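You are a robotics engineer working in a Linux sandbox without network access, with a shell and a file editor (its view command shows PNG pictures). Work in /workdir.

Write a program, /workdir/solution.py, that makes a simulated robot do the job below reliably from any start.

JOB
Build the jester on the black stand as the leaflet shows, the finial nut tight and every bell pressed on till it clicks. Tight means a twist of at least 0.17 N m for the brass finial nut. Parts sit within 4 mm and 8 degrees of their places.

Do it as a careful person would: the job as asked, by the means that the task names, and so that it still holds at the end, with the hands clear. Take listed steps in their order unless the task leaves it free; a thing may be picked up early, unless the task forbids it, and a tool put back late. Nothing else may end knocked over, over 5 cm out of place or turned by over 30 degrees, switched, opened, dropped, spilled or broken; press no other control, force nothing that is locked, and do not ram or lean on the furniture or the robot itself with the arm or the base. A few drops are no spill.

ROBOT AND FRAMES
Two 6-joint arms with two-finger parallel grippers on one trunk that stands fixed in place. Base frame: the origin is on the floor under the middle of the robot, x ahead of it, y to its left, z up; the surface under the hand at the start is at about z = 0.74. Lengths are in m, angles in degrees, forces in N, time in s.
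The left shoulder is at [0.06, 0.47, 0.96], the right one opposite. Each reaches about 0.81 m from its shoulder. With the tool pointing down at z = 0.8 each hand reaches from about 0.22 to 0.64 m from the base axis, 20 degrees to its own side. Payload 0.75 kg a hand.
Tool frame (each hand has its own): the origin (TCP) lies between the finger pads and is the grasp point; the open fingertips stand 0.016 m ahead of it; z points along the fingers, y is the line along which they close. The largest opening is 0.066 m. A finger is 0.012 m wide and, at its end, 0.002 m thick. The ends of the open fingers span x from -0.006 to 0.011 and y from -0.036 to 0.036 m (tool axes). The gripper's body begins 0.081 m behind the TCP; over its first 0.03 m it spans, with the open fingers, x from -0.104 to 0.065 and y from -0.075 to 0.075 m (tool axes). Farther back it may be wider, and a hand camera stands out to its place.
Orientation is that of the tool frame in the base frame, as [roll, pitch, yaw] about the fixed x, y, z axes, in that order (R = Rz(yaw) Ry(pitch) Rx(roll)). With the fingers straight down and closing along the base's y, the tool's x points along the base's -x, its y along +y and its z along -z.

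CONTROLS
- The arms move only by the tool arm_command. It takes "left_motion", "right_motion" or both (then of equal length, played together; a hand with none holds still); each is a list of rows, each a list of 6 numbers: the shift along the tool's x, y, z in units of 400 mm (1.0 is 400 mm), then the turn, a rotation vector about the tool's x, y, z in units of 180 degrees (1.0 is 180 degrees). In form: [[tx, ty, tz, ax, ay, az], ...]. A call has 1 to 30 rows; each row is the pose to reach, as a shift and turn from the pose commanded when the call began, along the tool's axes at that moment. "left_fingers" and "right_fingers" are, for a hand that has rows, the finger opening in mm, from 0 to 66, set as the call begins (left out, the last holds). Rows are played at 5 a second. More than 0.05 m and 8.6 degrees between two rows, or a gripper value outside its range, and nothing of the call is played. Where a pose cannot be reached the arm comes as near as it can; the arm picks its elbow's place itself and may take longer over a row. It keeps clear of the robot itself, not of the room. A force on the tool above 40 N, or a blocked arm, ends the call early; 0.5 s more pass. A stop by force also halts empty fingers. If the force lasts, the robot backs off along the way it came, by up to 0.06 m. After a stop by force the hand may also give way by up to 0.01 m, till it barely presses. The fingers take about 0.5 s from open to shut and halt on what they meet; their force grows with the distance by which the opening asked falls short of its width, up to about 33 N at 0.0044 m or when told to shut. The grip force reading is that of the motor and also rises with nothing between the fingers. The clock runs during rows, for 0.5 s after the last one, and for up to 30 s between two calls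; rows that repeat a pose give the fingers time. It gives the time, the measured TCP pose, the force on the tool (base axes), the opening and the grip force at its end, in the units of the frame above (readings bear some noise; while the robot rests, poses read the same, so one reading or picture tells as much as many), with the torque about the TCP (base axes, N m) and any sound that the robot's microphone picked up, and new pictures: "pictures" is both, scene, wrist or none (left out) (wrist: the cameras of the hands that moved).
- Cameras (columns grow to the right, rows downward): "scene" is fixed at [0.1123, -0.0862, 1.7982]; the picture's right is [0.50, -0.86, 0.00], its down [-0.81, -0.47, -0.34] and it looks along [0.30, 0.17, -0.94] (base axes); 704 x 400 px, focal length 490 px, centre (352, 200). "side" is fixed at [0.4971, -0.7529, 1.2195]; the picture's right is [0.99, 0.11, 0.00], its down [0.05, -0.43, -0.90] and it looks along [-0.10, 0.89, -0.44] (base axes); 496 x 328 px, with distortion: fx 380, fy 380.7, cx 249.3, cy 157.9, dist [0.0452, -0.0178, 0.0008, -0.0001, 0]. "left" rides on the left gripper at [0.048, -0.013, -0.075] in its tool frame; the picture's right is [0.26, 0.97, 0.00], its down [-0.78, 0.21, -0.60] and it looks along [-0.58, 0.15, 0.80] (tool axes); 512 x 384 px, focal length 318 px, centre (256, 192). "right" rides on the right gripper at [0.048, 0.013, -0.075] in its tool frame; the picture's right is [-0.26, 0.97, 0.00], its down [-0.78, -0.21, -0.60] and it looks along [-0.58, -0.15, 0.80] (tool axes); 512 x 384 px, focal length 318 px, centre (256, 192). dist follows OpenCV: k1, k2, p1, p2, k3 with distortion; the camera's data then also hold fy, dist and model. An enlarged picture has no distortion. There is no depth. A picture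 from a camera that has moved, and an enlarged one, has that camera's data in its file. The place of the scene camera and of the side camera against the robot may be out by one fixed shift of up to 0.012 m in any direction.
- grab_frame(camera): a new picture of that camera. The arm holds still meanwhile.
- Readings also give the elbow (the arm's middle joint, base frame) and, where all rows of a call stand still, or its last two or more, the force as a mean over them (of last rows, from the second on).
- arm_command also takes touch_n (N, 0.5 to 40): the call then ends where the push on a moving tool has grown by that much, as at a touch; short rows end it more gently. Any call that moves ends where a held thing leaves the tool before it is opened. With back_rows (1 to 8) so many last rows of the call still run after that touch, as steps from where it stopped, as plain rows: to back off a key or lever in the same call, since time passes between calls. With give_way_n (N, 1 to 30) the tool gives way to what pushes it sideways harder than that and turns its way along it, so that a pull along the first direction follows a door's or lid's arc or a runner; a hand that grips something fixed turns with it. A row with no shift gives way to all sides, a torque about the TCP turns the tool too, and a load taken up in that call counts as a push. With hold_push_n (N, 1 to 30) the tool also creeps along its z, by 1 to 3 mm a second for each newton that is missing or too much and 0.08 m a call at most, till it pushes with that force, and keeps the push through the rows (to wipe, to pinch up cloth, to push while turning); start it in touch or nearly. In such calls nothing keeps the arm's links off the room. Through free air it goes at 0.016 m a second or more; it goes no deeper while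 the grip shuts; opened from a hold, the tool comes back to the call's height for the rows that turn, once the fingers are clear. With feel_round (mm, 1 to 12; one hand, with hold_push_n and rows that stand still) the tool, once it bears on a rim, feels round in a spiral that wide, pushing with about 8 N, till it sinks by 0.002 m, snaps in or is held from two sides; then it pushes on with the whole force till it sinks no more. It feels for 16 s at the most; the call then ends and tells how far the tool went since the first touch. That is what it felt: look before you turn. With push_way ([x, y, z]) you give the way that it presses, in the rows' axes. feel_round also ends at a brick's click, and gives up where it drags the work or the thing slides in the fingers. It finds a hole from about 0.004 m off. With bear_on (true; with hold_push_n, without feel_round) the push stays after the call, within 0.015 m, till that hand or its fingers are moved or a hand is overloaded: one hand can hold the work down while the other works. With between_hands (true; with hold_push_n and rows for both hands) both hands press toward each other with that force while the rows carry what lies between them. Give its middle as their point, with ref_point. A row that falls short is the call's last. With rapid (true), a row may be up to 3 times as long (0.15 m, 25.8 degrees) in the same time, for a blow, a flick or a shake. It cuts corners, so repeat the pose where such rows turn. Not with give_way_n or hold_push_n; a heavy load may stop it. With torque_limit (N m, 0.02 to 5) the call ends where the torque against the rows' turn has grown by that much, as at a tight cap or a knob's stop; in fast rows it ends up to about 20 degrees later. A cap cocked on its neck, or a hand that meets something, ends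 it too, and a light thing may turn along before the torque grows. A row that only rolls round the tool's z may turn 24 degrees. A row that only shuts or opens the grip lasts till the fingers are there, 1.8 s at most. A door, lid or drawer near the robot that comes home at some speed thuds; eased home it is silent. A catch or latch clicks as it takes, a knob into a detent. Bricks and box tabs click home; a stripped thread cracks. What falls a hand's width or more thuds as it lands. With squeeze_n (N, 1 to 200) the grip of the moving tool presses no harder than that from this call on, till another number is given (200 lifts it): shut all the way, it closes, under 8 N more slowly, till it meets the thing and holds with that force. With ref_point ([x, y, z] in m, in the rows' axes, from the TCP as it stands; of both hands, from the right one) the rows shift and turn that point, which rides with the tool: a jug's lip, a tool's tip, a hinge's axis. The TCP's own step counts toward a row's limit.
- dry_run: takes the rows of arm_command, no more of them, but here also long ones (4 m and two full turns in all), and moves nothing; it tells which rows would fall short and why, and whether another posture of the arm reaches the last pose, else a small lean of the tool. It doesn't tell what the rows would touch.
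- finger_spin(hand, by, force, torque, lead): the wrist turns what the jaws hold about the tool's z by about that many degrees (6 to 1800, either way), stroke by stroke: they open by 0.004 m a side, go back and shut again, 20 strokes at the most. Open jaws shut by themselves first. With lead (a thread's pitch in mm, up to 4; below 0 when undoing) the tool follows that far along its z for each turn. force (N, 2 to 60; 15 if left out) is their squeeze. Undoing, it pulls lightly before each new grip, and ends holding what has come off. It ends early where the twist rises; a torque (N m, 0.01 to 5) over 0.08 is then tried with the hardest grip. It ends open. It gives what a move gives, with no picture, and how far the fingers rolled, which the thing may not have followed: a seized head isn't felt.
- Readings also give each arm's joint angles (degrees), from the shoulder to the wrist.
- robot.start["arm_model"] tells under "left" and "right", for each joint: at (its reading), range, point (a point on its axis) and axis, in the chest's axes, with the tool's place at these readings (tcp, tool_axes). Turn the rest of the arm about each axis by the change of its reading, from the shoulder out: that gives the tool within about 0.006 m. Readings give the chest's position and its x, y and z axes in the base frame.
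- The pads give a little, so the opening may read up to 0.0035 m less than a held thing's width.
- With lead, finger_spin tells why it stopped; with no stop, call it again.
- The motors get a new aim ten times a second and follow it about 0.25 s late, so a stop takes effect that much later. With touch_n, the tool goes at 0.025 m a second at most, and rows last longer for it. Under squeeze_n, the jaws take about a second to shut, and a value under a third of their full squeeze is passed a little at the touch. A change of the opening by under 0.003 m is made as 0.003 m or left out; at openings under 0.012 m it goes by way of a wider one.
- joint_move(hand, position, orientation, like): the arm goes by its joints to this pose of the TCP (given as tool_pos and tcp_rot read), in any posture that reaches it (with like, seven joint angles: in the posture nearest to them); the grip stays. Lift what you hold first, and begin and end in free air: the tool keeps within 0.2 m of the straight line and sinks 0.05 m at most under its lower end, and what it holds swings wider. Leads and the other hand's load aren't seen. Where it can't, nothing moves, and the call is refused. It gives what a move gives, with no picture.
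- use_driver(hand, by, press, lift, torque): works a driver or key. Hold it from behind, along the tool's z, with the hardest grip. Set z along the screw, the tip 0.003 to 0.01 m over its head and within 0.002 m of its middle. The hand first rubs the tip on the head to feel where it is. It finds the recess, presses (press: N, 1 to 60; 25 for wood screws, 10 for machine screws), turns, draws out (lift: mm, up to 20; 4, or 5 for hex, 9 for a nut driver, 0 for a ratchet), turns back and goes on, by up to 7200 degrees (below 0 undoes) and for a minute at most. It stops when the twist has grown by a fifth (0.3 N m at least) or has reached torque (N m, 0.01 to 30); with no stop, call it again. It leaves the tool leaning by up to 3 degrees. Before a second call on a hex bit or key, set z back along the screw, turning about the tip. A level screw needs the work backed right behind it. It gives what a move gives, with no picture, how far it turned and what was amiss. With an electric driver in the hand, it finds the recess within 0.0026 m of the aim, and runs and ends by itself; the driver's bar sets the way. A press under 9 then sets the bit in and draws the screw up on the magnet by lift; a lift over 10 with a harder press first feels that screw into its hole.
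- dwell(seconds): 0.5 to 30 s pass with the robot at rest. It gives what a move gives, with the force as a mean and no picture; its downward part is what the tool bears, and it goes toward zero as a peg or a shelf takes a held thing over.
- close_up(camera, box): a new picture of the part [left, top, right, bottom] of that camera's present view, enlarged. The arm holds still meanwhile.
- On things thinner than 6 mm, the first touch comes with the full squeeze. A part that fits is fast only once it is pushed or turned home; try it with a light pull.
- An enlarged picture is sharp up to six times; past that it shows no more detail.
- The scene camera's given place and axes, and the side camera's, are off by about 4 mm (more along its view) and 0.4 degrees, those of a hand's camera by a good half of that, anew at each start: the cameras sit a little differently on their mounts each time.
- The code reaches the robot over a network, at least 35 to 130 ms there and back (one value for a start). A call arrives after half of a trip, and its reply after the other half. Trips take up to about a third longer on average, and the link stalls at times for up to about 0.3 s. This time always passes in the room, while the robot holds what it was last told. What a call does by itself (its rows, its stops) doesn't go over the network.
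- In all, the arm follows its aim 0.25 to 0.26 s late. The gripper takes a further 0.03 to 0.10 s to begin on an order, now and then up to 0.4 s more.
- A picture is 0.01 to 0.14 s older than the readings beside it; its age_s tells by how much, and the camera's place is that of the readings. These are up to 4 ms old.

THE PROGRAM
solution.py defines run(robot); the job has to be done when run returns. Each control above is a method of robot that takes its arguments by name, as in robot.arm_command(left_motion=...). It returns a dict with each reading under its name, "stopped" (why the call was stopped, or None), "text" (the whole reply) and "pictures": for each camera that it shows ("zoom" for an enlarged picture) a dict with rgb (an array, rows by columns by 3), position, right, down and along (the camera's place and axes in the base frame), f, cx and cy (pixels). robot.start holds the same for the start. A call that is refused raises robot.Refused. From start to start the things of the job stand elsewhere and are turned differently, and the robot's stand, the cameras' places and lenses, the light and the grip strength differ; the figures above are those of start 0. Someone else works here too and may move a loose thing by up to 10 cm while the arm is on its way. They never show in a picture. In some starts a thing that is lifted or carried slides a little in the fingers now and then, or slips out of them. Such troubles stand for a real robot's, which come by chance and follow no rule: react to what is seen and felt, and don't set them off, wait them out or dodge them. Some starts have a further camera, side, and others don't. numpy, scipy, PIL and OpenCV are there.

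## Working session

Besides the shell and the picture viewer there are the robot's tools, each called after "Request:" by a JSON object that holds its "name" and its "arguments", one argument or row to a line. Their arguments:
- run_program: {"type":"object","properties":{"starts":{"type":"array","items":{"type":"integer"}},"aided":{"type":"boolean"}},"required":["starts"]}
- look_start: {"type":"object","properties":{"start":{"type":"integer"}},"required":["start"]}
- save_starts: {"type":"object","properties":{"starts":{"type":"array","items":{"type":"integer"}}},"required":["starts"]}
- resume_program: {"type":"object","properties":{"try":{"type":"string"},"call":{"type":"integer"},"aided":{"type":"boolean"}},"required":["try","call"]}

Start 0 reads:
t: 0.0
left_tool_pos: [0.4311, 0.3697, 0.9963]
left_tcp_rot: [179.8, -0.7, -179.9]
left_force: [0.4, 0.5, 0.9]
left_torque: [0.02, 0.0, 0.01]
left_gripper_width: 0.0659
left_gripper_force: 0.1
left_joint angles: [15.1, 6.4, 0.0, 94.3, 0.0, 80.2, 15.2]
left_elbow: [0.149, 0.4459, 1.252]
right_tool_pos: [0.3454, -0.0788, 1.023]
right_tcp_rot: [-179.2, -0.5, -179.9]
right_force: [-0.9, 0.0, -0.4]
right_torque: [0.02, 0.04, 0.01]
right_gripper_width: 0.0659
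right_gripper_force: 0.1
right_joint angles: [53.9, 26.8, 0.0, 59.1, 0.0, 95.1, 53.8]
right_elbow: [0.1713, -0.3182, 1.201]
chest position: [-0.0002, 0.0001, 0.96]
chest axes: [[1.0, 0.0004, 0.0], [-0.0004, 1.0, 0.0], [0.0, 0.0, 1.0]]
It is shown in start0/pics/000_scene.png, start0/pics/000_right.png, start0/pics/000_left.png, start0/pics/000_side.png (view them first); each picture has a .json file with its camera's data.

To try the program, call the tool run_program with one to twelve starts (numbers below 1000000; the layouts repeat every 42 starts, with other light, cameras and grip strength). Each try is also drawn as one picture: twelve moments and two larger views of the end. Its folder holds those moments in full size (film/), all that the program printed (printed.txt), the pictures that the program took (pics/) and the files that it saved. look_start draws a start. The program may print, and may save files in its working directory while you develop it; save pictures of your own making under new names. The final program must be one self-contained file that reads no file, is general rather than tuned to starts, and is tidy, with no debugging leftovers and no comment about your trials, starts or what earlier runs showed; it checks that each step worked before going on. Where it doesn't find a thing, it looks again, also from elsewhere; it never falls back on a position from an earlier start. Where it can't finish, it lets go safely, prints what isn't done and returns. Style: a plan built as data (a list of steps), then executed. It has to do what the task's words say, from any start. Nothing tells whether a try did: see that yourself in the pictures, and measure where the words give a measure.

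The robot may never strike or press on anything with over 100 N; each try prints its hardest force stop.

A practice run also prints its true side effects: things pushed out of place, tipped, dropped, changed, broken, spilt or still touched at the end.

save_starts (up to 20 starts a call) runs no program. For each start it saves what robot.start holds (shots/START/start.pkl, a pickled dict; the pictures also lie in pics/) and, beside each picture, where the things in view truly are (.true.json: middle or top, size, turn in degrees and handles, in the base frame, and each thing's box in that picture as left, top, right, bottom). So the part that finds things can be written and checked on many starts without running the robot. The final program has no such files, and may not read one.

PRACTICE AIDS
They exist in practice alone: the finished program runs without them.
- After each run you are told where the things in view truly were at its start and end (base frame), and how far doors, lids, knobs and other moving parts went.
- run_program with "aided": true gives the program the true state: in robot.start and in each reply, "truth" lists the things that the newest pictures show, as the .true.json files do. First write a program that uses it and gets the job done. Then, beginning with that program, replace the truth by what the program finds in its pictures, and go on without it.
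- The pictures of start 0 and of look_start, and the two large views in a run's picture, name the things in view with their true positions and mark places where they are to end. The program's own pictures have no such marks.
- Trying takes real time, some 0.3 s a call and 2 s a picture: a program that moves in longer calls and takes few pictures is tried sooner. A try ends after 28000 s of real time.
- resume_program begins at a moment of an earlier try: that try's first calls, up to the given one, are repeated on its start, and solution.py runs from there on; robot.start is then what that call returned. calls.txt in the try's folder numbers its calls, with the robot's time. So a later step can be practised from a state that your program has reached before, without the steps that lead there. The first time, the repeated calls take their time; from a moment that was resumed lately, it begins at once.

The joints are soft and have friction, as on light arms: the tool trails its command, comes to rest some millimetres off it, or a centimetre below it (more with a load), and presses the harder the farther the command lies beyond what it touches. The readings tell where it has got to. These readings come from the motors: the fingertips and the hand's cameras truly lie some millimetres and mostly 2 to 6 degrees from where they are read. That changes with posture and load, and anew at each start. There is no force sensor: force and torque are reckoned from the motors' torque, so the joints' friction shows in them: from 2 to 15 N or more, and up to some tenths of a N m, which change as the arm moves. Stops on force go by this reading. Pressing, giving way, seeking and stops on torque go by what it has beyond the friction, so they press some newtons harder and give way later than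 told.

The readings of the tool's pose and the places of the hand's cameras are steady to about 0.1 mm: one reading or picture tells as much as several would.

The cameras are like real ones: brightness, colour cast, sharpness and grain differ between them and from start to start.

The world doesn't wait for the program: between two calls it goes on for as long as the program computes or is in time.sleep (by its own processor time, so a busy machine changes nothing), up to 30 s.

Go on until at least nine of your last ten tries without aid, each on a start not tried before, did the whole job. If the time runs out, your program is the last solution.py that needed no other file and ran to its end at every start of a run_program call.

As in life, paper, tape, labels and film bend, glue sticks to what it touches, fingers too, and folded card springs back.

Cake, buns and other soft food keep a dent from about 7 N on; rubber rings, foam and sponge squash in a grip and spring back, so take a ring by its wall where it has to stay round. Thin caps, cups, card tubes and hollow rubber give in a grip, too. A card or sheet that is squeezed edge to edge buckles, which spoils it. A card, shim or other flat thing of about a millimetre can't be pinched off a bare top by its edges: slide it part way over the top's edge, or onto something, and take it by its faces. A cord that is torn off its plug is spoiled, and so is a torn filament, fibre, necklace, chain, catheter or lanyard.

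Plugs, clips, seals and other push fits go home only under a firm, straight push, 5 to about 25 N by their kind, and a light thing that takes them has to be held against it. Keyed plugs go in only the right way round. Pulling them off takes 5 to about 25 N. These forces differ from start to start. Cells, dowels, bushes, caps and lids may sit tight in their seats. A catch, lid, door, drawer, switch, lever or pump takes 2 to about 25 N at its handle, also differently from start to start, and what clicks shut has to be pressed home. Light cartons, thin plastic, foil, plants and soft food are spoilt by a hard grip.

```bash
cd /workdir; ls -laR . | head -50; cat start0/pics/*.json; nproc; python3 -V
```

```text
.:
total 16
drwxr-xr-x  4 agent agent 4096 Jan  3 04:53 .
drwxr-xr-x 22 root  root  4096 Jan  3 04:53 ..
drwxr-xr-x  2 agent agent 4096 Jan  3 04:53 pics
drwxr-xr-x  3 agent agent 4096 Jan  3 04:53 start0

./pics:
total 8
drwxr-xr-x 2 agent agent 4096 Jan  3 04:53 .
drwxr-xr-x 4 agent agent 4096 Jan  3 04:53 ..

./start0:
total 12
drwxr-xr-x 3 agent agent 4096 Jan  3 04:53 .
drwxr-xr-x 4 agent agent 4096 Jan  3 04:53 ..
drwxr-xr-x 2 agent agent 4096 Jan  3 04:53 pics

./start0/pics:
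total 1268
drwxr-xr-x 2 agent agent   4096 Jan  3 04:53 .
drwxr-xr-x 3 agent agent   4096 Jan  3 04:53 ..
-rw-r--r-- 1 agent agent    198 Jan  1  1970 000_left.json
-rw-r--r-- 1 agent agent 277776 Jan  1  1970 000_left.png
-rw-r--r-- 1 agent agent    200 Jan  1  1970 000_right.json
-rw-r--r-- 1 agent agent 303546 Jan  1  1970 000_right.png
-rw-r--r-- 1 agent agent    199 Jan  1  1970 000_scene.json
-rw-r--r-- 1 agent agent 423212 Jan  1  1970 000_scene.png
-rw-r--r-- 1 agent agent    274 Jan  1  1970 000_side.json
-rw-r--r-- 1 agent agent 261330 Jan  1  1970 000_side.png
{"position": [0.3846, 0.3555, 1.0724], "right": [-0.2568, 0.9664, 0.0077], "down": [0.7842, 0.2037, 0.5862], "along": [0.5649, 0.1565, -0.8101], "f": 318.5, "cx": 256.0, "cy": 192.0, "age_s": 0.042}{"position": [0.298, -0.0632, 1.0989], "right": [0.2553, 0.9668, -0.0151], "down": [0.7821, -0.1973, 0.5911], "along": [0.5684, -0.1627, -0.8065], "f": 318.5, "cx": 256.0, "cy": 192.0, "age_s": 0.025}{"position": [0.1123, -0.0862, 1.7982], "right": [0.5031, -0.8642, 0.0], "down": [-0.8117, -0.4725, -0.3434], "along": [0.2968, 0.1728, -0.9392], "f": 490.3, "cx": 352.0, "cy": 200.0, "age_s": 0.048}{"position": [0.4971, -0.7529, 1.2195], "right": [0.9942, 0.1075, 0.0], "down": [0.047, -0.435, -0.8992], "along": [-0.0967, 0.894, -0.4375], "f": 380.0, "cx": 249.3, "cy": 157.9, "fy": 380.7, "dist": [0.0452, -0.0178, 0.0008, -0.0001, 0], "model": "radial", "age_s": 0.044}2
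Python 3.13.15
```

View /workdir/start0/pics/000_scene.png

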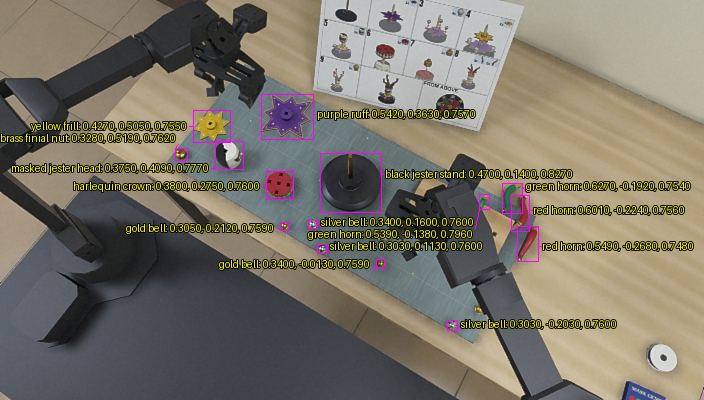

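View /workdir/start0/pics/000_right.png

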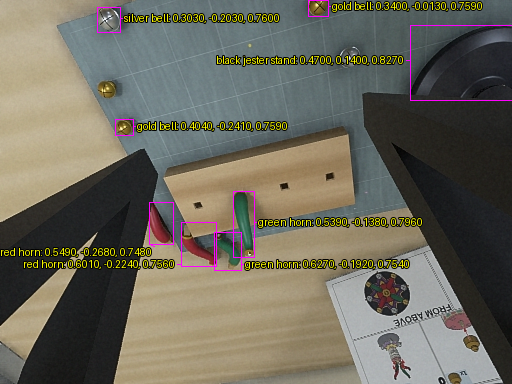

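View /workdir/start0/pics/000_left.png

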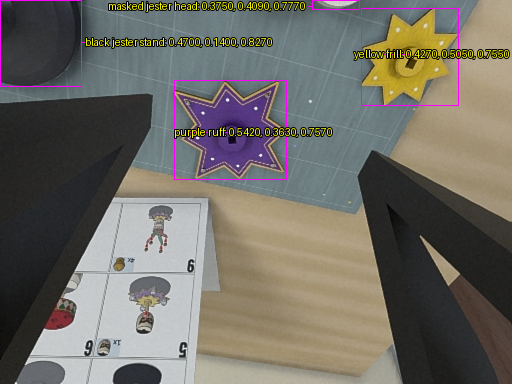

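View /workdir/start0/pics/000_side.png

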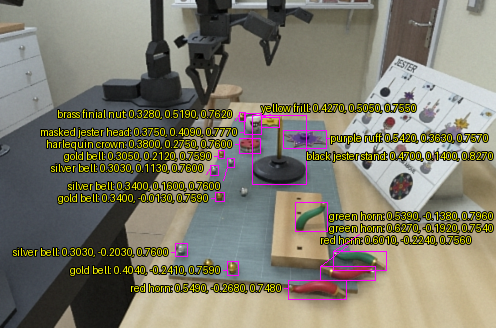

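Request:
{"name": "save_starts", "arguments": {
  "starts": [0,1,2,3,4,5,6,7,8,9,10,11,12,13,14,15,16,17,18,19]
}}

```text
shots/0: start.pkl, pics/000_scene.true.json, pics/000_right.true.json, pics/000_left.true.json, pics/000_side.true.json
shots/1: start.pkl, pics/000_scene.true.json, pics/000_right.true.json, pics/000_left.true.json, pics/000_side.true.json
shots/2: start.pkl, pics/000_scene.true.json, pics/000_right.true.json, pics/000_left.true.json, pics/000_side.true.json
shots/3: start.pkl, pics/000_scene.true.json, pics/000_right.true.json, pics/000_left.true.json, pics/000_side.true.json
shots/4: start.pkl, pics/000_scene.true.json, pics/000_right.true.json, pics/000_left.true.json, pics/000_side.true.json
shots/5: start.pkl, pics/000_scene.true.json, pics/000_right.true.json, pics/000_left.true.json, pics/000_side.true.json
shots/6: start.pkl, pics/000_scene.true.json, pics/000_right.true.json, pics/000_left.true.json, pics/000_side.true.json
shots/7: start.pkl, pics/000_scene.true.json, pics/000_right.true.json, pics/000_left.true.json, pics/000_side.true.json
shots/8: start.pkl, pics/000_scene.true.json, pics/000_right.true.json, pics/000_left.true.json, pics/000_side.true.json
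shots/9: start.pkl, pics/000_scene.true.json, pics/000_right.true.json, pics/000_left.true.json, pics/000_side.true.json
shots/10: start.pkl, pics/000_scene.true.json, pics/000_right.true.json, pics/000_left.true.json, pics/000_side.true.json
shots/11: start.pkl, pics/000_scene.true.json, pics/000_right.true.json, pics/000_left.true.json, pics/000_side.true.json
shots/12: start.pkl, pics/000_scene.true.json, pics/000_right.true.json, pics/000_left.true.json, pics/000_side.true.json
shots/13: start.pkl, pics/000_scene.true.json, pics/000_right.true.json, pics/000_left.true.json, pics/000_side.true.json
shots/14: start.pkl, pics/000_scene.true.json, pics/000_right.true.json, pics/000_left.true.json, pics/000_side.true.json
shots/15: start.pkl, pics/000_scene.true.json, pics/000_right.true.json, pics/000_left.true.json, pics/000_side.true.json
shots/16: start.pkl, pics/000_scene.true.json, pics/000_right.true.json, pics/000_left.true.json, pics/000_side.true.json
shots/17: start.pkl, pics/000_scene.true.json, pics/000_right.true.json, pics/000_left.true.json, pics/000_side.true.json
shots/18: start.pkl, pics/000_scene.true.json, pics/000_right.true.json, pics/000_left.true.json, pics/000_side.true.json
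shots/19: start.pkl, pics/000_scene.true.json, pics/000_right.true.json, pics/000_left.true.json, pics/000_side.true.json
```

```bash
cd /workdir; ls -R shots | head -40; cat shots/0/pics/*scene*.true.json
```

```text
shots:
0
1
10
11
12
13
14
15
16
17
18
19
2
3
4
5
6
7
8
9

shots/0:
pics
start.pkl

shots/0/pics:
000_left.json
000_left.png
000_left.true.json
000_right.json
000_right.png
000_right.true.json
000_scene.json
000_scene.png
000_scene.true.json
000_side.json
000_side.png
000_side.true.json

{"time_s": 0.0, "things": [{"name": "black jester stand", "centre": [0.47, 0.14, 0.827], "size": [0.14, 0.14, 0.156], "yaw": -45.0, "tilt": 0, "foot_top_z": [0.749, 0.905], "box": [320, 153, 381, 212]}, {"name": "purple ruff", "centre": [0.542, 0.363, 0.757], "size": [0.114, 0.114, 0.016], "yaw": -160.0, "tilt": 0, "foot_top_z": [0.749, 0.765], "box": [261, 94, 313, 139]}, {"name": "yellow frill", "centre": [0.427, 0.505, 0.755], "size": [0.088, 0.088, 0.013], "yaw": -90.0, "tilt": 0, "foot_top_z": [0.749, 0.762], "box": [193, 110, 230, 142]}, {"name": "masked jester head", "centre": [0.375, 0.409, 0.777], "size": [0.056, 0.056, 0.056], "yaw": 92.0, "tilt": 0, "foot_top_z": [0.749, 0.805], "box": [215, 141, 243, 169]}, {"name": "harlequin crown", "centre": [0.38, 0.275, 0.76], "size": [0.06, 0.06, 0.022], "yaw": -70.0, "tilt": 0, "foot_top_z": [0.749, 0.771], "box": [266, 171, 293, 199]}, {"name": "red horn", "centre": [0.549, -0.268, 0.748], "size": [0.053, 0.017, 0.083], "yaw": 179.0, "tilt": 59, "foot_top_z": [0.704, 0.792], "box": [517, 226, 538, 261]}, {"name": "green horn", "centre": [0.539, -0.138, 0.796], "size": [0.053, 0.017, 0.083], "yaw": 0.0, "tilt": 1, "foot_top_z": [0.754, 0.838], "box": [479, 194, 489, 209]}, {"name": "red horn", "centre": [0.601, -0.224, 0.756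], "size": [0.053, 0.017, 0.083], "yaw": 68.0, "tilt": 90, "foot_top_z": [0.745, 0.767], "box": [511, 195, 529, 231]}, {"name": "green horn", "centre": [0.627, -0.192, 0.754], "size": [0.053, 0.017, 0.083], "yaw": -122.0, "tilt": 80, "foot_top_z": [0.736, 0.771], "box": [502, 183, 522, 213]}, {"name": "brass finial nut", "centre": [0.328, 0.519, 0.762], "size": [0.025, 0.025, 0.027], "yaw": 119.0, "tilt": 0, "foot_top_z": [0.749, 0.776], "box": [175, 148, 187, 160]}, {"name": "silver bell", "centre": [0.34, 0.16, 0.76], "size": [0.019, 0.019, 0.022], "yaw": -56.0, "tilt": 0, "foot_top_z": [0.749, 0.771], "box": [308, 220, 317, 228]}, {"name": "gold bell", "centre": [0.34, -0.013, 0.759], "size": [0.017, 0.017, 0.02], "yaw": 38.0, "tilt": 0, "foot_top_z": [0.749, 0.769], "box": [376, 259, 385, 268]}, {"name": "silver bell", "centre": [0.303, 0.113, 0.76], "size": [0.019, 0.019, 0.022], "yaw": 35.0, "tilt": 0, "foot_top_z": [0.749, 0.771], "box": [317, 244, 326, 253]}, {"name": "gold bell", "centre": [0.404, -0.241, 0.759], "size": [0.017, 0.017, 0.02], "yaw": 13.0, "tilt": 0, "foot_top_z": [0.749, 0.769]}, {"name": "silver bell", "centre": [0.303, -0.203, 0.76], "size": [0.019, 0.019, 0.022], "yaw": 14.0, "tilt": 0, "foot_top_z": [0.749, 0.771], "box": [447, 320, 457, 330]}, {"name": "gold bell", "centre": [0.305, 0.212, 0.759], "size": [0.017, 0.017, 0.02], "yaw": -162.0, "tilt": 0, "foot_top_z": [0.749, 0.769], "box": [280, 222, 288, 230]}]}
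```

```bash
cd /workdir; cat > mont.py <<'E'
import sys
from PIL import Image
def mont(files,out,cols,scale=1.0):
    ims=[Image.open(f).convert('RGB') if isinstance(f,str) else Image.fromarray(f) for f in files]
    w=max(i.width for i in ims);h=max(i.height for i in ims)
    rows=(len(ims)+cols-1)//cols
    M=Image.new('RGB',(w*cols,h*rows))
    for k,i in enumerate(ims): M.paste(i,((k%cols)*w,(k//cols)*h))
    if scale!=1: M=M.resize((int(M.width*scale),int(M.height*scale)),Image.LANCZOS)
    M.save(out)
if __name__=='__main__':
    mont(sys.argv[4:],sys.argv[1],int(sys.argv[2]),float(sys.argv[3]))
E
mkdir -p v
python3 mont.py v/m1.png 3 0.95 shots/{0,1,2,3,4,5,6,7,8,9,10,11}/pics/000_scene.png
python3 - <<'E'
import pickle,json
s=pickle.load(open('shots/0/start.pkl','rb'))
for k,v in s.items():
    if k=='pictures':
        for c,p in v.items(): print(c,{a:(b if a!='rgb' else b.shape) for a,b in p.items()})
    else: print(k,repr(v))
E
pip list 2>/dev/null
```

```text
stopped None
text 't: 0.0\nleft_tool_pos: [0.4311, 0.3697, 0.9963]\nleft_tcp_rot: [179.8, -0.7, -179.9]\nleft_force: [0.4, 0.5, 0.9]\nleft_torque: [0.02, 0.0, 0.01]\nleft_gripper_width: 0.0659\nleft_gripper_force: 0.1\nleft_joint angles: [15.1, 6.4, 0.0, 94.3, 0.0, 80.2, 15.2]\nleft_elbow: [0.149, 0.4459, 1.252]\nright_tool_pos: [0.3454, -0.0788, 1.023]\nright_tcp_rot: [-179.2, -0.5, -179.9]\nright_force: [-0.9, 0.0, -0.4]\nright_torque: [0.02, 0.04, 0.01]\nright_gripper_width: 0.0659\nright_gripper_force: 0.1\nright_joint angles: [53.9, 26.8, 0.0, 59.1, 0.0, 95.1, 53.8]\nright_elbow: [0.1713, -0.3182, 1.201]\nchest position: [-0.0002, 0.0001, 0.96]\nchest axes: [[1.0, 0.0004, 0.0], [-0.0004, 1.0, 0.0], [0.0, 0.0, 1.0]]'
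t 0.0
left_tool_pos [0.4311, 0.3697, 0.9963]
left_tcp_rot [179.8, -0.7, -179.9]
left_force [0.4, 0.5, 0.9]
left_torque [0.02, 0.0, 0.01]
left_gripper_width 0.0659
left_gripper_force 0.1
left_joint angles [15.1, 6.4, 0.0, 94.3, 0.0, 80.2, 15.2]
left_elbow [0.149, 0.4459, 1.252]
right_tool_pos [0.3454, -0.0788, 1.023]
right_tcp_rot [-179.2, -0.5, -179.9]
right_force [-0.9, 0.0, -0.4]
right_torque [0.02, 0.04, 0.01]
right_gripper_width 0.0659
right_gripper_force 0.1
right_joint angles [53.9, 26.8, 0.0, 59.1, 0.0, 95.1, 53.8]
right_elbow [0.1713, -0.3182, 1.201]
chest position [-0.0002, 0.0001, 0.96]
chest axes [[1.0, 0.0004, 0.0], [-0.0004, 1.0, 0.0], [0.0, 0.0, 1.0]]
scene {'position': array([ 0.1123, -0.0862,  1.7982]), 'right': array([ 0.5031, -0.8642,  0.    ]), 'down': array([-0.8117, -0.4725, -0.3434]), 'along': array([ 0.2968,  0.1728, -0.9392]), 'f': 490.3, 'cx': 352.0, 'cy': 200.0, 'age_s': 0.048, 'rgb': (400, 704, 3)}
right {'position': array([ 0.298 , -0.0632,  1.0989]), 'right': array([ 0.2553,  0.9668, -0.0151]), 'down': array([ 0.7821, -0.1973,  0.5911]), 'along': array([ 0.5684, -0.1627, -0.8065]), 'f': 318.5, 'cx': 256.0, 'cy': 192.0, 'age_s': 0.025, 'rgb': (384, 512, 3)}
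left {'position': array([0.3846, 0.3555, 1.0724]), 'right': array([-0.2568,  0.9664,  0.0077]), 'down': array([0.7842, 0.2037, 0.5862]), 'along': array([ 0.5649,  0.1565, -0.8101]), 'f': 318.5, 'cx': 256.0, 'cy': 192.0, 'age_s': 0.042, 'rgb': (384, 512, 3)}
side {'position': array([ 0.4971, -0.7529,  1.2195]), 'right': array([0.9942, 0.1075, 0.    ]), 'down': array([ 0.047 , -0.435 , -0.8992]), 'along': array([-0.0967,  0.894 , -0.4375]), 'f': 380.0, 'cx': 249.3, 'cy': 157.9, 'fy': 380.7, 'dist': array([ 0.0452, -0.0178,  0.0008, -0.0001,  0.    ]), 'model': 'radial', 'age_s': 0.044, 'rgb': (328, 496, 3)}
arm_model {'left': {'at': [15.14, 6.35, 0.0, 94.28, 0.04, 80.16, 15.15], 'range': [[-175.0, 175.0], [-104.0, 70.0], [0.0, 0.0], [2.0, 178.0], [-175.0, 175.0], [-105.0, 126.0], [-175.0, 175.0]], 'point': [[0.06, 0.47, -0.048], [0.06, 0.47, 0.0], [0.06, 0.47, 0.0], [0.1492, 0.4459, 0.2916], [0.3389, 0.3945, 0.2546], [0.4338, 0.3688, 0.2362], [0.4324, 0.3692, 0.1315]], 'axis': [[0.0, 0.0, -1.0], [0.2612, 0.9653, 0.0], [0.0, 0.0, 0.0], [0.2612, 0.9653, 0.0], [-0.9487, 0.2567, 0.1846], [0.2611, 0.9653, -0.0006], [0.0136, -0.003, 0.9999]], 'slides': [False, False, False, False, False, False, False], 'tcp': [0.4312, 0.3695, 0.0365], 'tool_axes': [[-0.9999, -0.0011, 0.0128], [-0.0011, 1.0, 0.003], [-0.0128, 0.003, -0.9999]]}, 'right': {'at': [53.89, 26.77, 0.0, 59.07, -0.04, 95.12, 53.79], 'range': [[-175.0, 175.0], [-104.0, 70.0], [0.0, 0.0], [2.0, 178.0], [-175.0, 175.0], [-105.0, 126.0], [-175.0, 175.0]], 'point': [[0.06, -0.47, -0.0481], [0.06, -0.47, 0.0], [0.06, -0.47, 0.0], [0.171, -0.3179, 0.241], [0.2885, -0.1567, 0.2555], [0.3473, -0.0761, 0.2628], [0.3463, -0.0776, 0.1581]], 'axis': [[0.0, 0.0, 1.0], [-0.8079, 0.5893, 0.0], [0.0, 0.0, 0.0], [-0.8079, 0.5893, 0.0], [0.5878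, 0.8058, 0.0726], [-0.8079, 0.5894, -0.0007], [-0.0094, -0.014, -0.9999]], 'slides': [False, False, False, False, False, False, False], 'tcp': [0.3455, -0.0789, 0.0631], 'tool_axes': [[-1.0, -0.0008, 0.0086], [-0.0009, 0.9999, -0.014], [-0.0086, -0.014, -0.9999]]}}
```

View /workdir/v/m1.png

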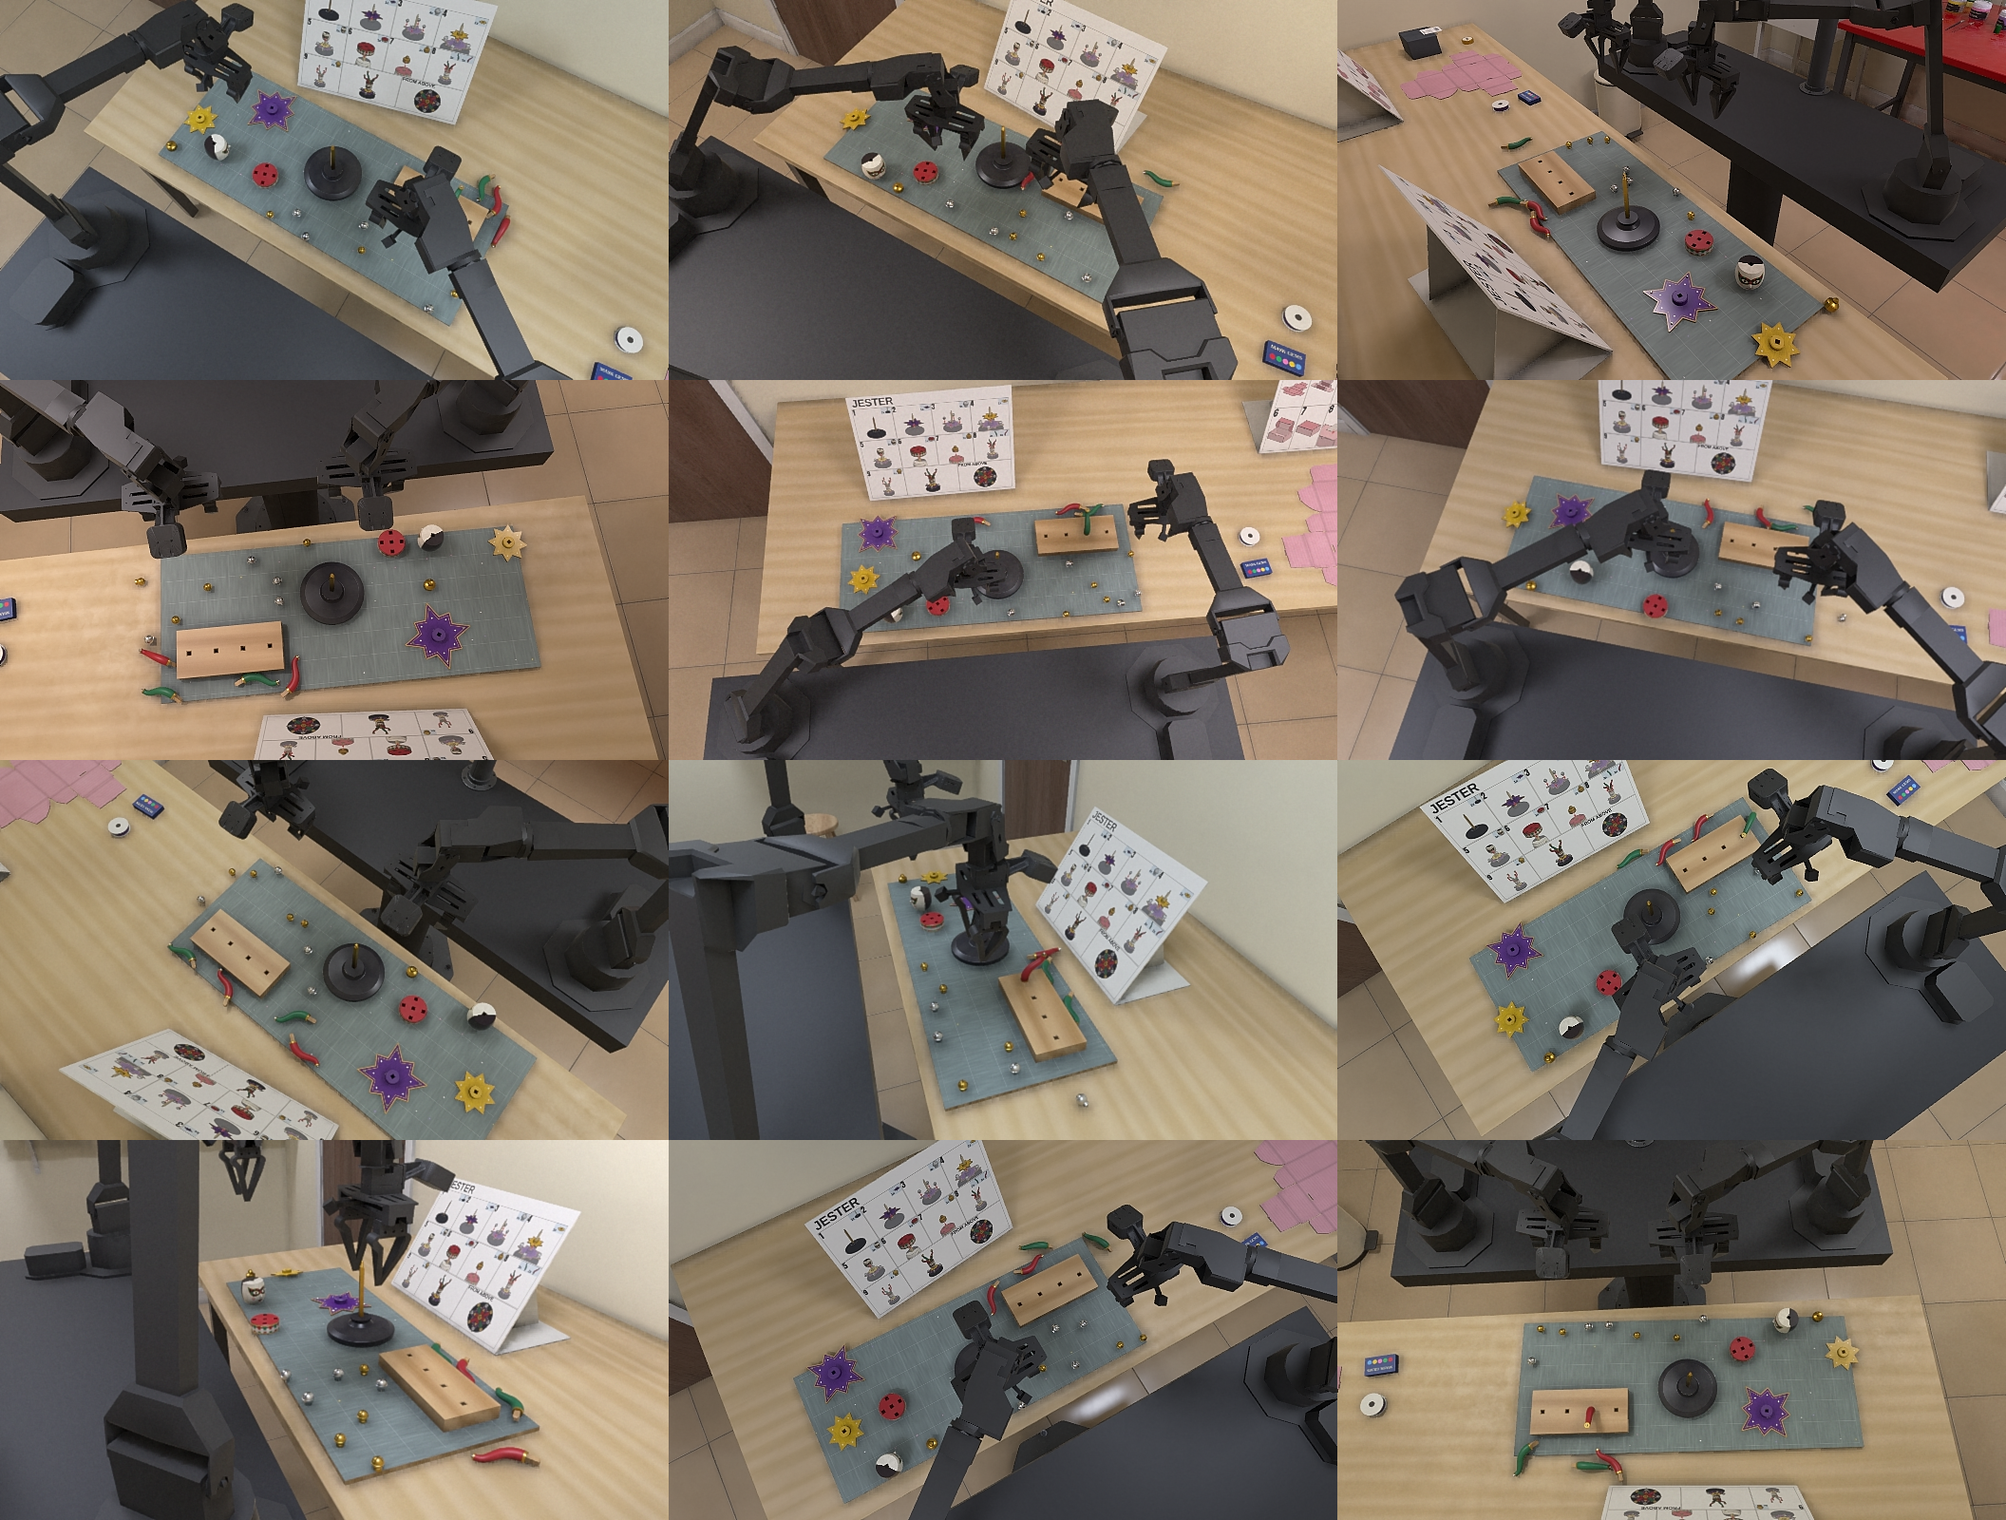

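```bash
cd /workdir; cat > solution.py <<'E'
import numpy as np
from scipy.spatial.transform import Rotation as Rot, Slerp
from PIL import Image
def pose(r,h): return np.array(r[h+'_tool_pos']),Rot.from_euler('xyz',r[h+'_tcp_rot'],degrees=True).as_matrix()
def run(robot):
    r=robot.start
    def zoom(cam,box,name):
        z=robot.close_up(camera=cam,box=box)
        p=z['pictures']['zoom']
        print(name,z['text'],{k:v for k,v in p.items() if k!='rgb'},p['rgb'].shape)
        Image.fromarray(p['rgb']).save(name+'.png')
    zoom('scene',[175,0,375,135],'leaf')
    zoom('scene',[180,10,280,70],'leaf_a')
    zoom('scene',[270,0,370,60],'leaf_b')
    zoom('scene',[190,60,290,130],'leaf_c')
    zoom('scene',[275,55,375,125],'leaf_d')
    print(r['truth'])
E
```

```text
(no output)
```

Request:
{"name": "run_program", "arguments": {
  "starts": [4],
  "aided": true
}}

```text
start 4: the program ran to its end; ended at 1 s after 5 calls; force stops 0; side effects: none; picture: runs/002_start4/film.png
truly, at the start (base frame, m): black jester stand middle [0.41, -0.09, 0.827], turned 170.0 degrees; purple ruff middle [0.562, 0.233, 0.757], turned -180.0 degrees; yellow frill middle [0.427, 0.271, 0.755], turned -80.0 degrees; masked jester head middle [0.32, 0.192, 0.777], turned 75.0 degrees; harlequin crown middle [0.336, 0.073, 0.76], turned -150.0 degrees; red horn middle [0.585, -0.313, 0.756], turned 154.0 degrees; green horn middle [0.522, -0.343, 0.796], turned 0.0 degrees; red horn middle [0.568, -0.037, 0.756], turned 143.0 degrees; green horn middle [0.58, -0.364, 0.756], turned -12.0 degrees; brass finial nut middle [0.481, 0.127, 0.762], turned -133.0 degrees; silver bell middle [0.324, -0.458, 0.76], turned -81.0 degrees; gold bell middle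 [0.438, -0.458, 0.759], turned -74.0 degrees; silver bell middle [0.422, -0.286, 0.76], turned -145.0 degrees; gold bell middle [0.283, -0.26, 0.759], turned 27.0 degrees; silver bell middle [0.299, -0.117, 0.76], turned -126.0 degrees; gold bell middle [0.356, -0.345, 0.759], turned -6.0 degrees
truly, at the end (base frame, m): black jester stand middle [0.41, -0.09, 0.827], turned 170.0 degrees; purple ruff middle [0.562, 0.233, 0.757], turned -180.0 degrees; yellow frill middle [0.427, 0.271, 0.755], turned -80.0 degrees; masked jester head middle [0.32, 0.192, 0.777], turned 75.0 degrees; harlequin crown middle [0.336, 0.073, 0.76], turned -150.0 degrees; red horn middle [0.585, -0.313, 0.756], turned 154.0 degrees; green horn middle [0.522, -0.343, 0.796], turned 0.0 degrees; red horn middle [0.568, -0.037, 0.756], turned 143.0 degrees; green horn middle [0.58, -0.364, 0.756], turned -12.0 degrees; brass finial nut middle [0.481, 0.127, 0.762], turned -133.0 degrees; silver bell middle [0.324, -0.458, 0.76], turned -81.0 degrees; gold bell middle [0.438, -0.458, 0.759], turned -74.0 degrees; silver bell middle [0.422, -0.286, 0.76], turned -145.0 degrees; gold bell middle [0.283, -0.26, 0.759], turned 27.0 degrees; silver bell middle [0.299, -0.117, 0.76], turned -126.0 degrees; gold bell middle [0.356, -0.345, 0.759], turned -6.0 degrees
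-0.0882, -0.9961,  0.    ]), 'down': array([-0.9284,  0.0822, -0.3623]), 'along': array([ 0.3609, -0.032 , -0.9321]), 'f': 3140.0, 'cx': 506.3, 'cy': 828.6, 'age_s': 0.085} (400, 704, 3)
[{'name': 'black jester stand', 'centre': [0.41, -0.09, 0.827], 'size': [0.14, 0.14, 0.156], 'yaw': 170.0, 'tilt': 0, 'foot_top_z': [0.749, 0.905]}, {'name': 'purple ruff', 'centre': [0.562, 0.233, 0.757], 'size': [0.114, 0.114, 0.016], 'yaw': -180.0, 'tilt': 0, 'foot_top_z': [0.749, 0.765]}, {'name': 'yellow frill', 'centre': [0.427, 0.271, 0.755], 'size': [0.088, 0.088, 0.013], 'yaw': -80.0, 'tilt': 0, 'foot_top_z': [0.749, 0.762]}, {'name': 'masked jester head', 'centre': [0.32, 0.192, 0.777], 'size': [0.056, 0.056, 0.056], 'yaw': 75.0, 'tilt': 0, 'foot_top_z': [0.749, 0.805]}, {'name': 'harlequin crown', 'centre': [0.336, 0.073, 0.76], 'size': [0.06, 0.06, 0.022], 'yaw': -150.0, 'tilt': 0, 'foot_top_z': [0.749, 0.771]}, {'name': 'red horn', 'centre': [0.585, -0.313, 0.756], 'size': [0.053, 0.017, 0.083], 'yaw': 154.0, 'tilt': 90, 'foot_top_z': [0.746, 0.767]}, {'name': 'green horn', 'centre': [0.522, -0.343, 0.796], 'size': [0.053, 0.017, 0.083], 'yaw': 0.0, 'tilt': 1, 'foot_top_z': [0.754, 0.838]}, {'name': 'red horn', 'centre': [0.568, -0.037, 0.756], 'size': [0.053, 0.017, 0.083], 'yaw': 143.0, 'tilt': 90, 'foot_top_z': [0.746, 0.767]}, {'name': 'green horn', 'centre': [0.58, -0.364, 0.756], 'size': [0.053, 0.017, 0.083], 'yaw': -12.0, 'tilt': 90, 'foot_top_z': [0.746, 0.767]}, {'name': 'brass finial nut', 'centre': [0.481, 0.127, 0.762], 'size': [0.025, 0.025, 0.027], 'yaw': -133.0, 'tilt': 0, 'foot_top_z': [0.749, 0.776]}, {'name': 'silver bell', 'centre': [0.324, -0.458, 0.76], 'size': [0.019, 0.019, 0.022], 'yaw': -81.0, 'tilt': 0, 'foot_top_z': [0.749, 0.771]}, {'name': 'gold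 bell', 'centre': [0.438, -0.458, 0.759], 'size': [0.017, 0.017, 0.02], 'yaw': -74.0, 'tilt': 0, 'foot_top_z': [0.749, 0.769]}, {'name': 'silver bell', 'centre': [0.422, -0.286, 0.76], 'size': [0.019, 0.019, 0.022], 'yaw': -145.0, 'tilt': 0, 'foot_top_z': [0.749, 0.771]}, {'name': 'gold bell', 'centre': [0.283, -0.26, 0.759], 'size': [0.017, 0.017, 0.02], 'yaw': 27.0, 'tilt': 0, 'foot_top_z': [0.749, 0.769]}, {'name': 'silver bell', 'centre': [0.299, -0.117, 0.76], 'size': [0.019, 0.019, 0.022], 'yaw': -126.0, 'tilt': 0, 'foot_top_z': [0.749, 0.771]}, {'name': 'gold bell', 'centre': [0.356, -0.345, 0.759], 'size': [0.017, 0.017, 0.02], 'yaw': -6.0, 'tilt': 0, 'foot_top_z': [0.749, 0.769]}]
```

```bash
cd /workdir; ls -R runs/002_start4 | head -50; head -c 2500 runs/002_start4/printed.txt; cd runs/002_start4; python3 ../../mont.py ../../v/m1.png 2 1.3 leaf_a.png leaf_b.png leaf_c.png leaf_d.png
```

```text
runs/002_start4:
calls.txt
film
film.png
leaf.png
leaf_a.png
leaf_b.png
leaf_c.png
leaf_d.png
pics
printed.txt
solution.py

runs/002_start4/film:
00_0s.png
01_0s.png
02_0s.png
03_0s.png
04_0s.png
05_0s.png
06_1s.png
07_1s.png
08_1s.png
09_1s.png
10_1s.png
11_1s.png

runs/002_start4/pics:
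000_left.json
000_left.png
000_right.json
000_right.png
000_scene.json
000_scene.png
000_side.json
000_side.png
001_zoom.json
001_zoom.png
002_zoom.json
002_zoom.png
003_zoom.json
003_zoom.png
004_zoom.json
004_zoom.png
005_zoom.json
005_zoom.png
leaf 2.96 times; it has an f, cx and cy of its own {'position': array([-0.0827, -0.0512,  2.0765]), 'right': array([-0.0882, -0.9961,  0.    ]), 'down': array([-0.9284,  0.0822, -0.3623]), 'along': array([ 0.3609, -0.032 , -0.9321]), 'f': 1628.1, 'cx': 580.1, 'cy': 592.6, 'age_s': 0.1} (400, 704, 3)
leaf_a 6.67 times; it has an f, cx and cy of its own {'position': array([-0.0827, -0.0512,  2.0765]), 'right': array([-0.0882, -0.9961,  0.    ]), 'down': array([-0.9284,  0.0822, -0.3623]), 'along': array([ 0.3609, -0.032 , -0.9321]), 'f': 3663.3, 'cx': 1165.3, 'cy': 1266.7, 'age_s': 0.08} (400, 704, 3)
leaf_b 6.67 times; it has an f, cx and cy of its own {'position': array([-0.0827, -0.0512,  2.0765]), 'right': array([-0.0882, -0.9961,  0.    ]), 'down': array([-0.9284,  0.0822, -0.3623]), 'along': array([ 0.3609, -0.032 , -0.9321]), 'f': 3663.3, 'cx': 565.3, 'cy': 1333.3, 'age_s': 0.093} (400, 704, 3)
leaf_c 5.71 times; it has an f, cx and cy of its own {'position': array([-0.0827, -0.0512,  2.0765]), 'right': array([-0.0882, -0.9961,  0.    ]), 'down': array([-0.9284,  0.0822, -0.3623]), 'along': array([ 0.3609, -0.032 , -0.9321]), 'f': 3140.0, 'cx': 992.0, 'cy': 800.0, 'age_s': 0.096} (400, 704, 3)
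leaf_d 5.71 times; it has an f, cx and cy of its own {'position': array([-0.0827, -0.0512,  2.0765]), 'right': array([-0.0882, -0.9961,  0.    ]), 'down': array([-0.9284,  0.0822, -0.3623]), 'along': array([ 0.3609, -0.032 , -0.9321]), 'f': 3140.0, 'cx': 506.3, 'cy': 828.6, 'age_s': 0.085} (400, 704, 3)
[{'name': 'black jester stand', 'centre': [0.41, -0.09, 0.827], 'size': [0.14, 0.14, 0.156], 'yaw': 170.0, 'tilt': 0, 'foot_top_z': [0.749, 0.905]}, {'name': 'purple ruff', 'centre': [0.562, 0.233, 0.757], 'size': [0.114, 0.114, 0.016], 'yaw': -180.0, 'tilt': 0, 'foot_top_z': [0.749, 0.765]}, {'name': 'yellow frill', 'centre': [0.427, 0.271, 0.755], 'size': [0.088, 0.088, 0.013], 'yaw': -80.0, 'tilt': 0, 'foot_top_z': [0.749, 0.762]}, {'name': 'masked jester head', 'centre': [0.32, 0.192, 0.777], 'size': [0.056, 0.056, 0.056], 'yaw': 75.0, 'tilt': 0, 'foot_top_z': [0.749, 0.805]}, {'name': 'harlequin crown', 'centre': [0.336, 0.073, 0.76], 'size': [0.06, 0.06, 0.022], 'yaw': -150.0, 'tilt': 0, 'foot_top_z': [0.749, 0.771]}, {'name': 'red horn', 'centre': [0.585, -0.313, 0.756], 'size': [0.053, 0.017, 0.083], 'yaw': 154.0, 'tilt': 90, 'foot_top_z': [0.746, 0.767]}, {'name': 'green horn', 'centre': [0.522, -0.343, 0.796], 'size': [0.053, 0.017, 0.083], 'yaw': 0.0, 
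```

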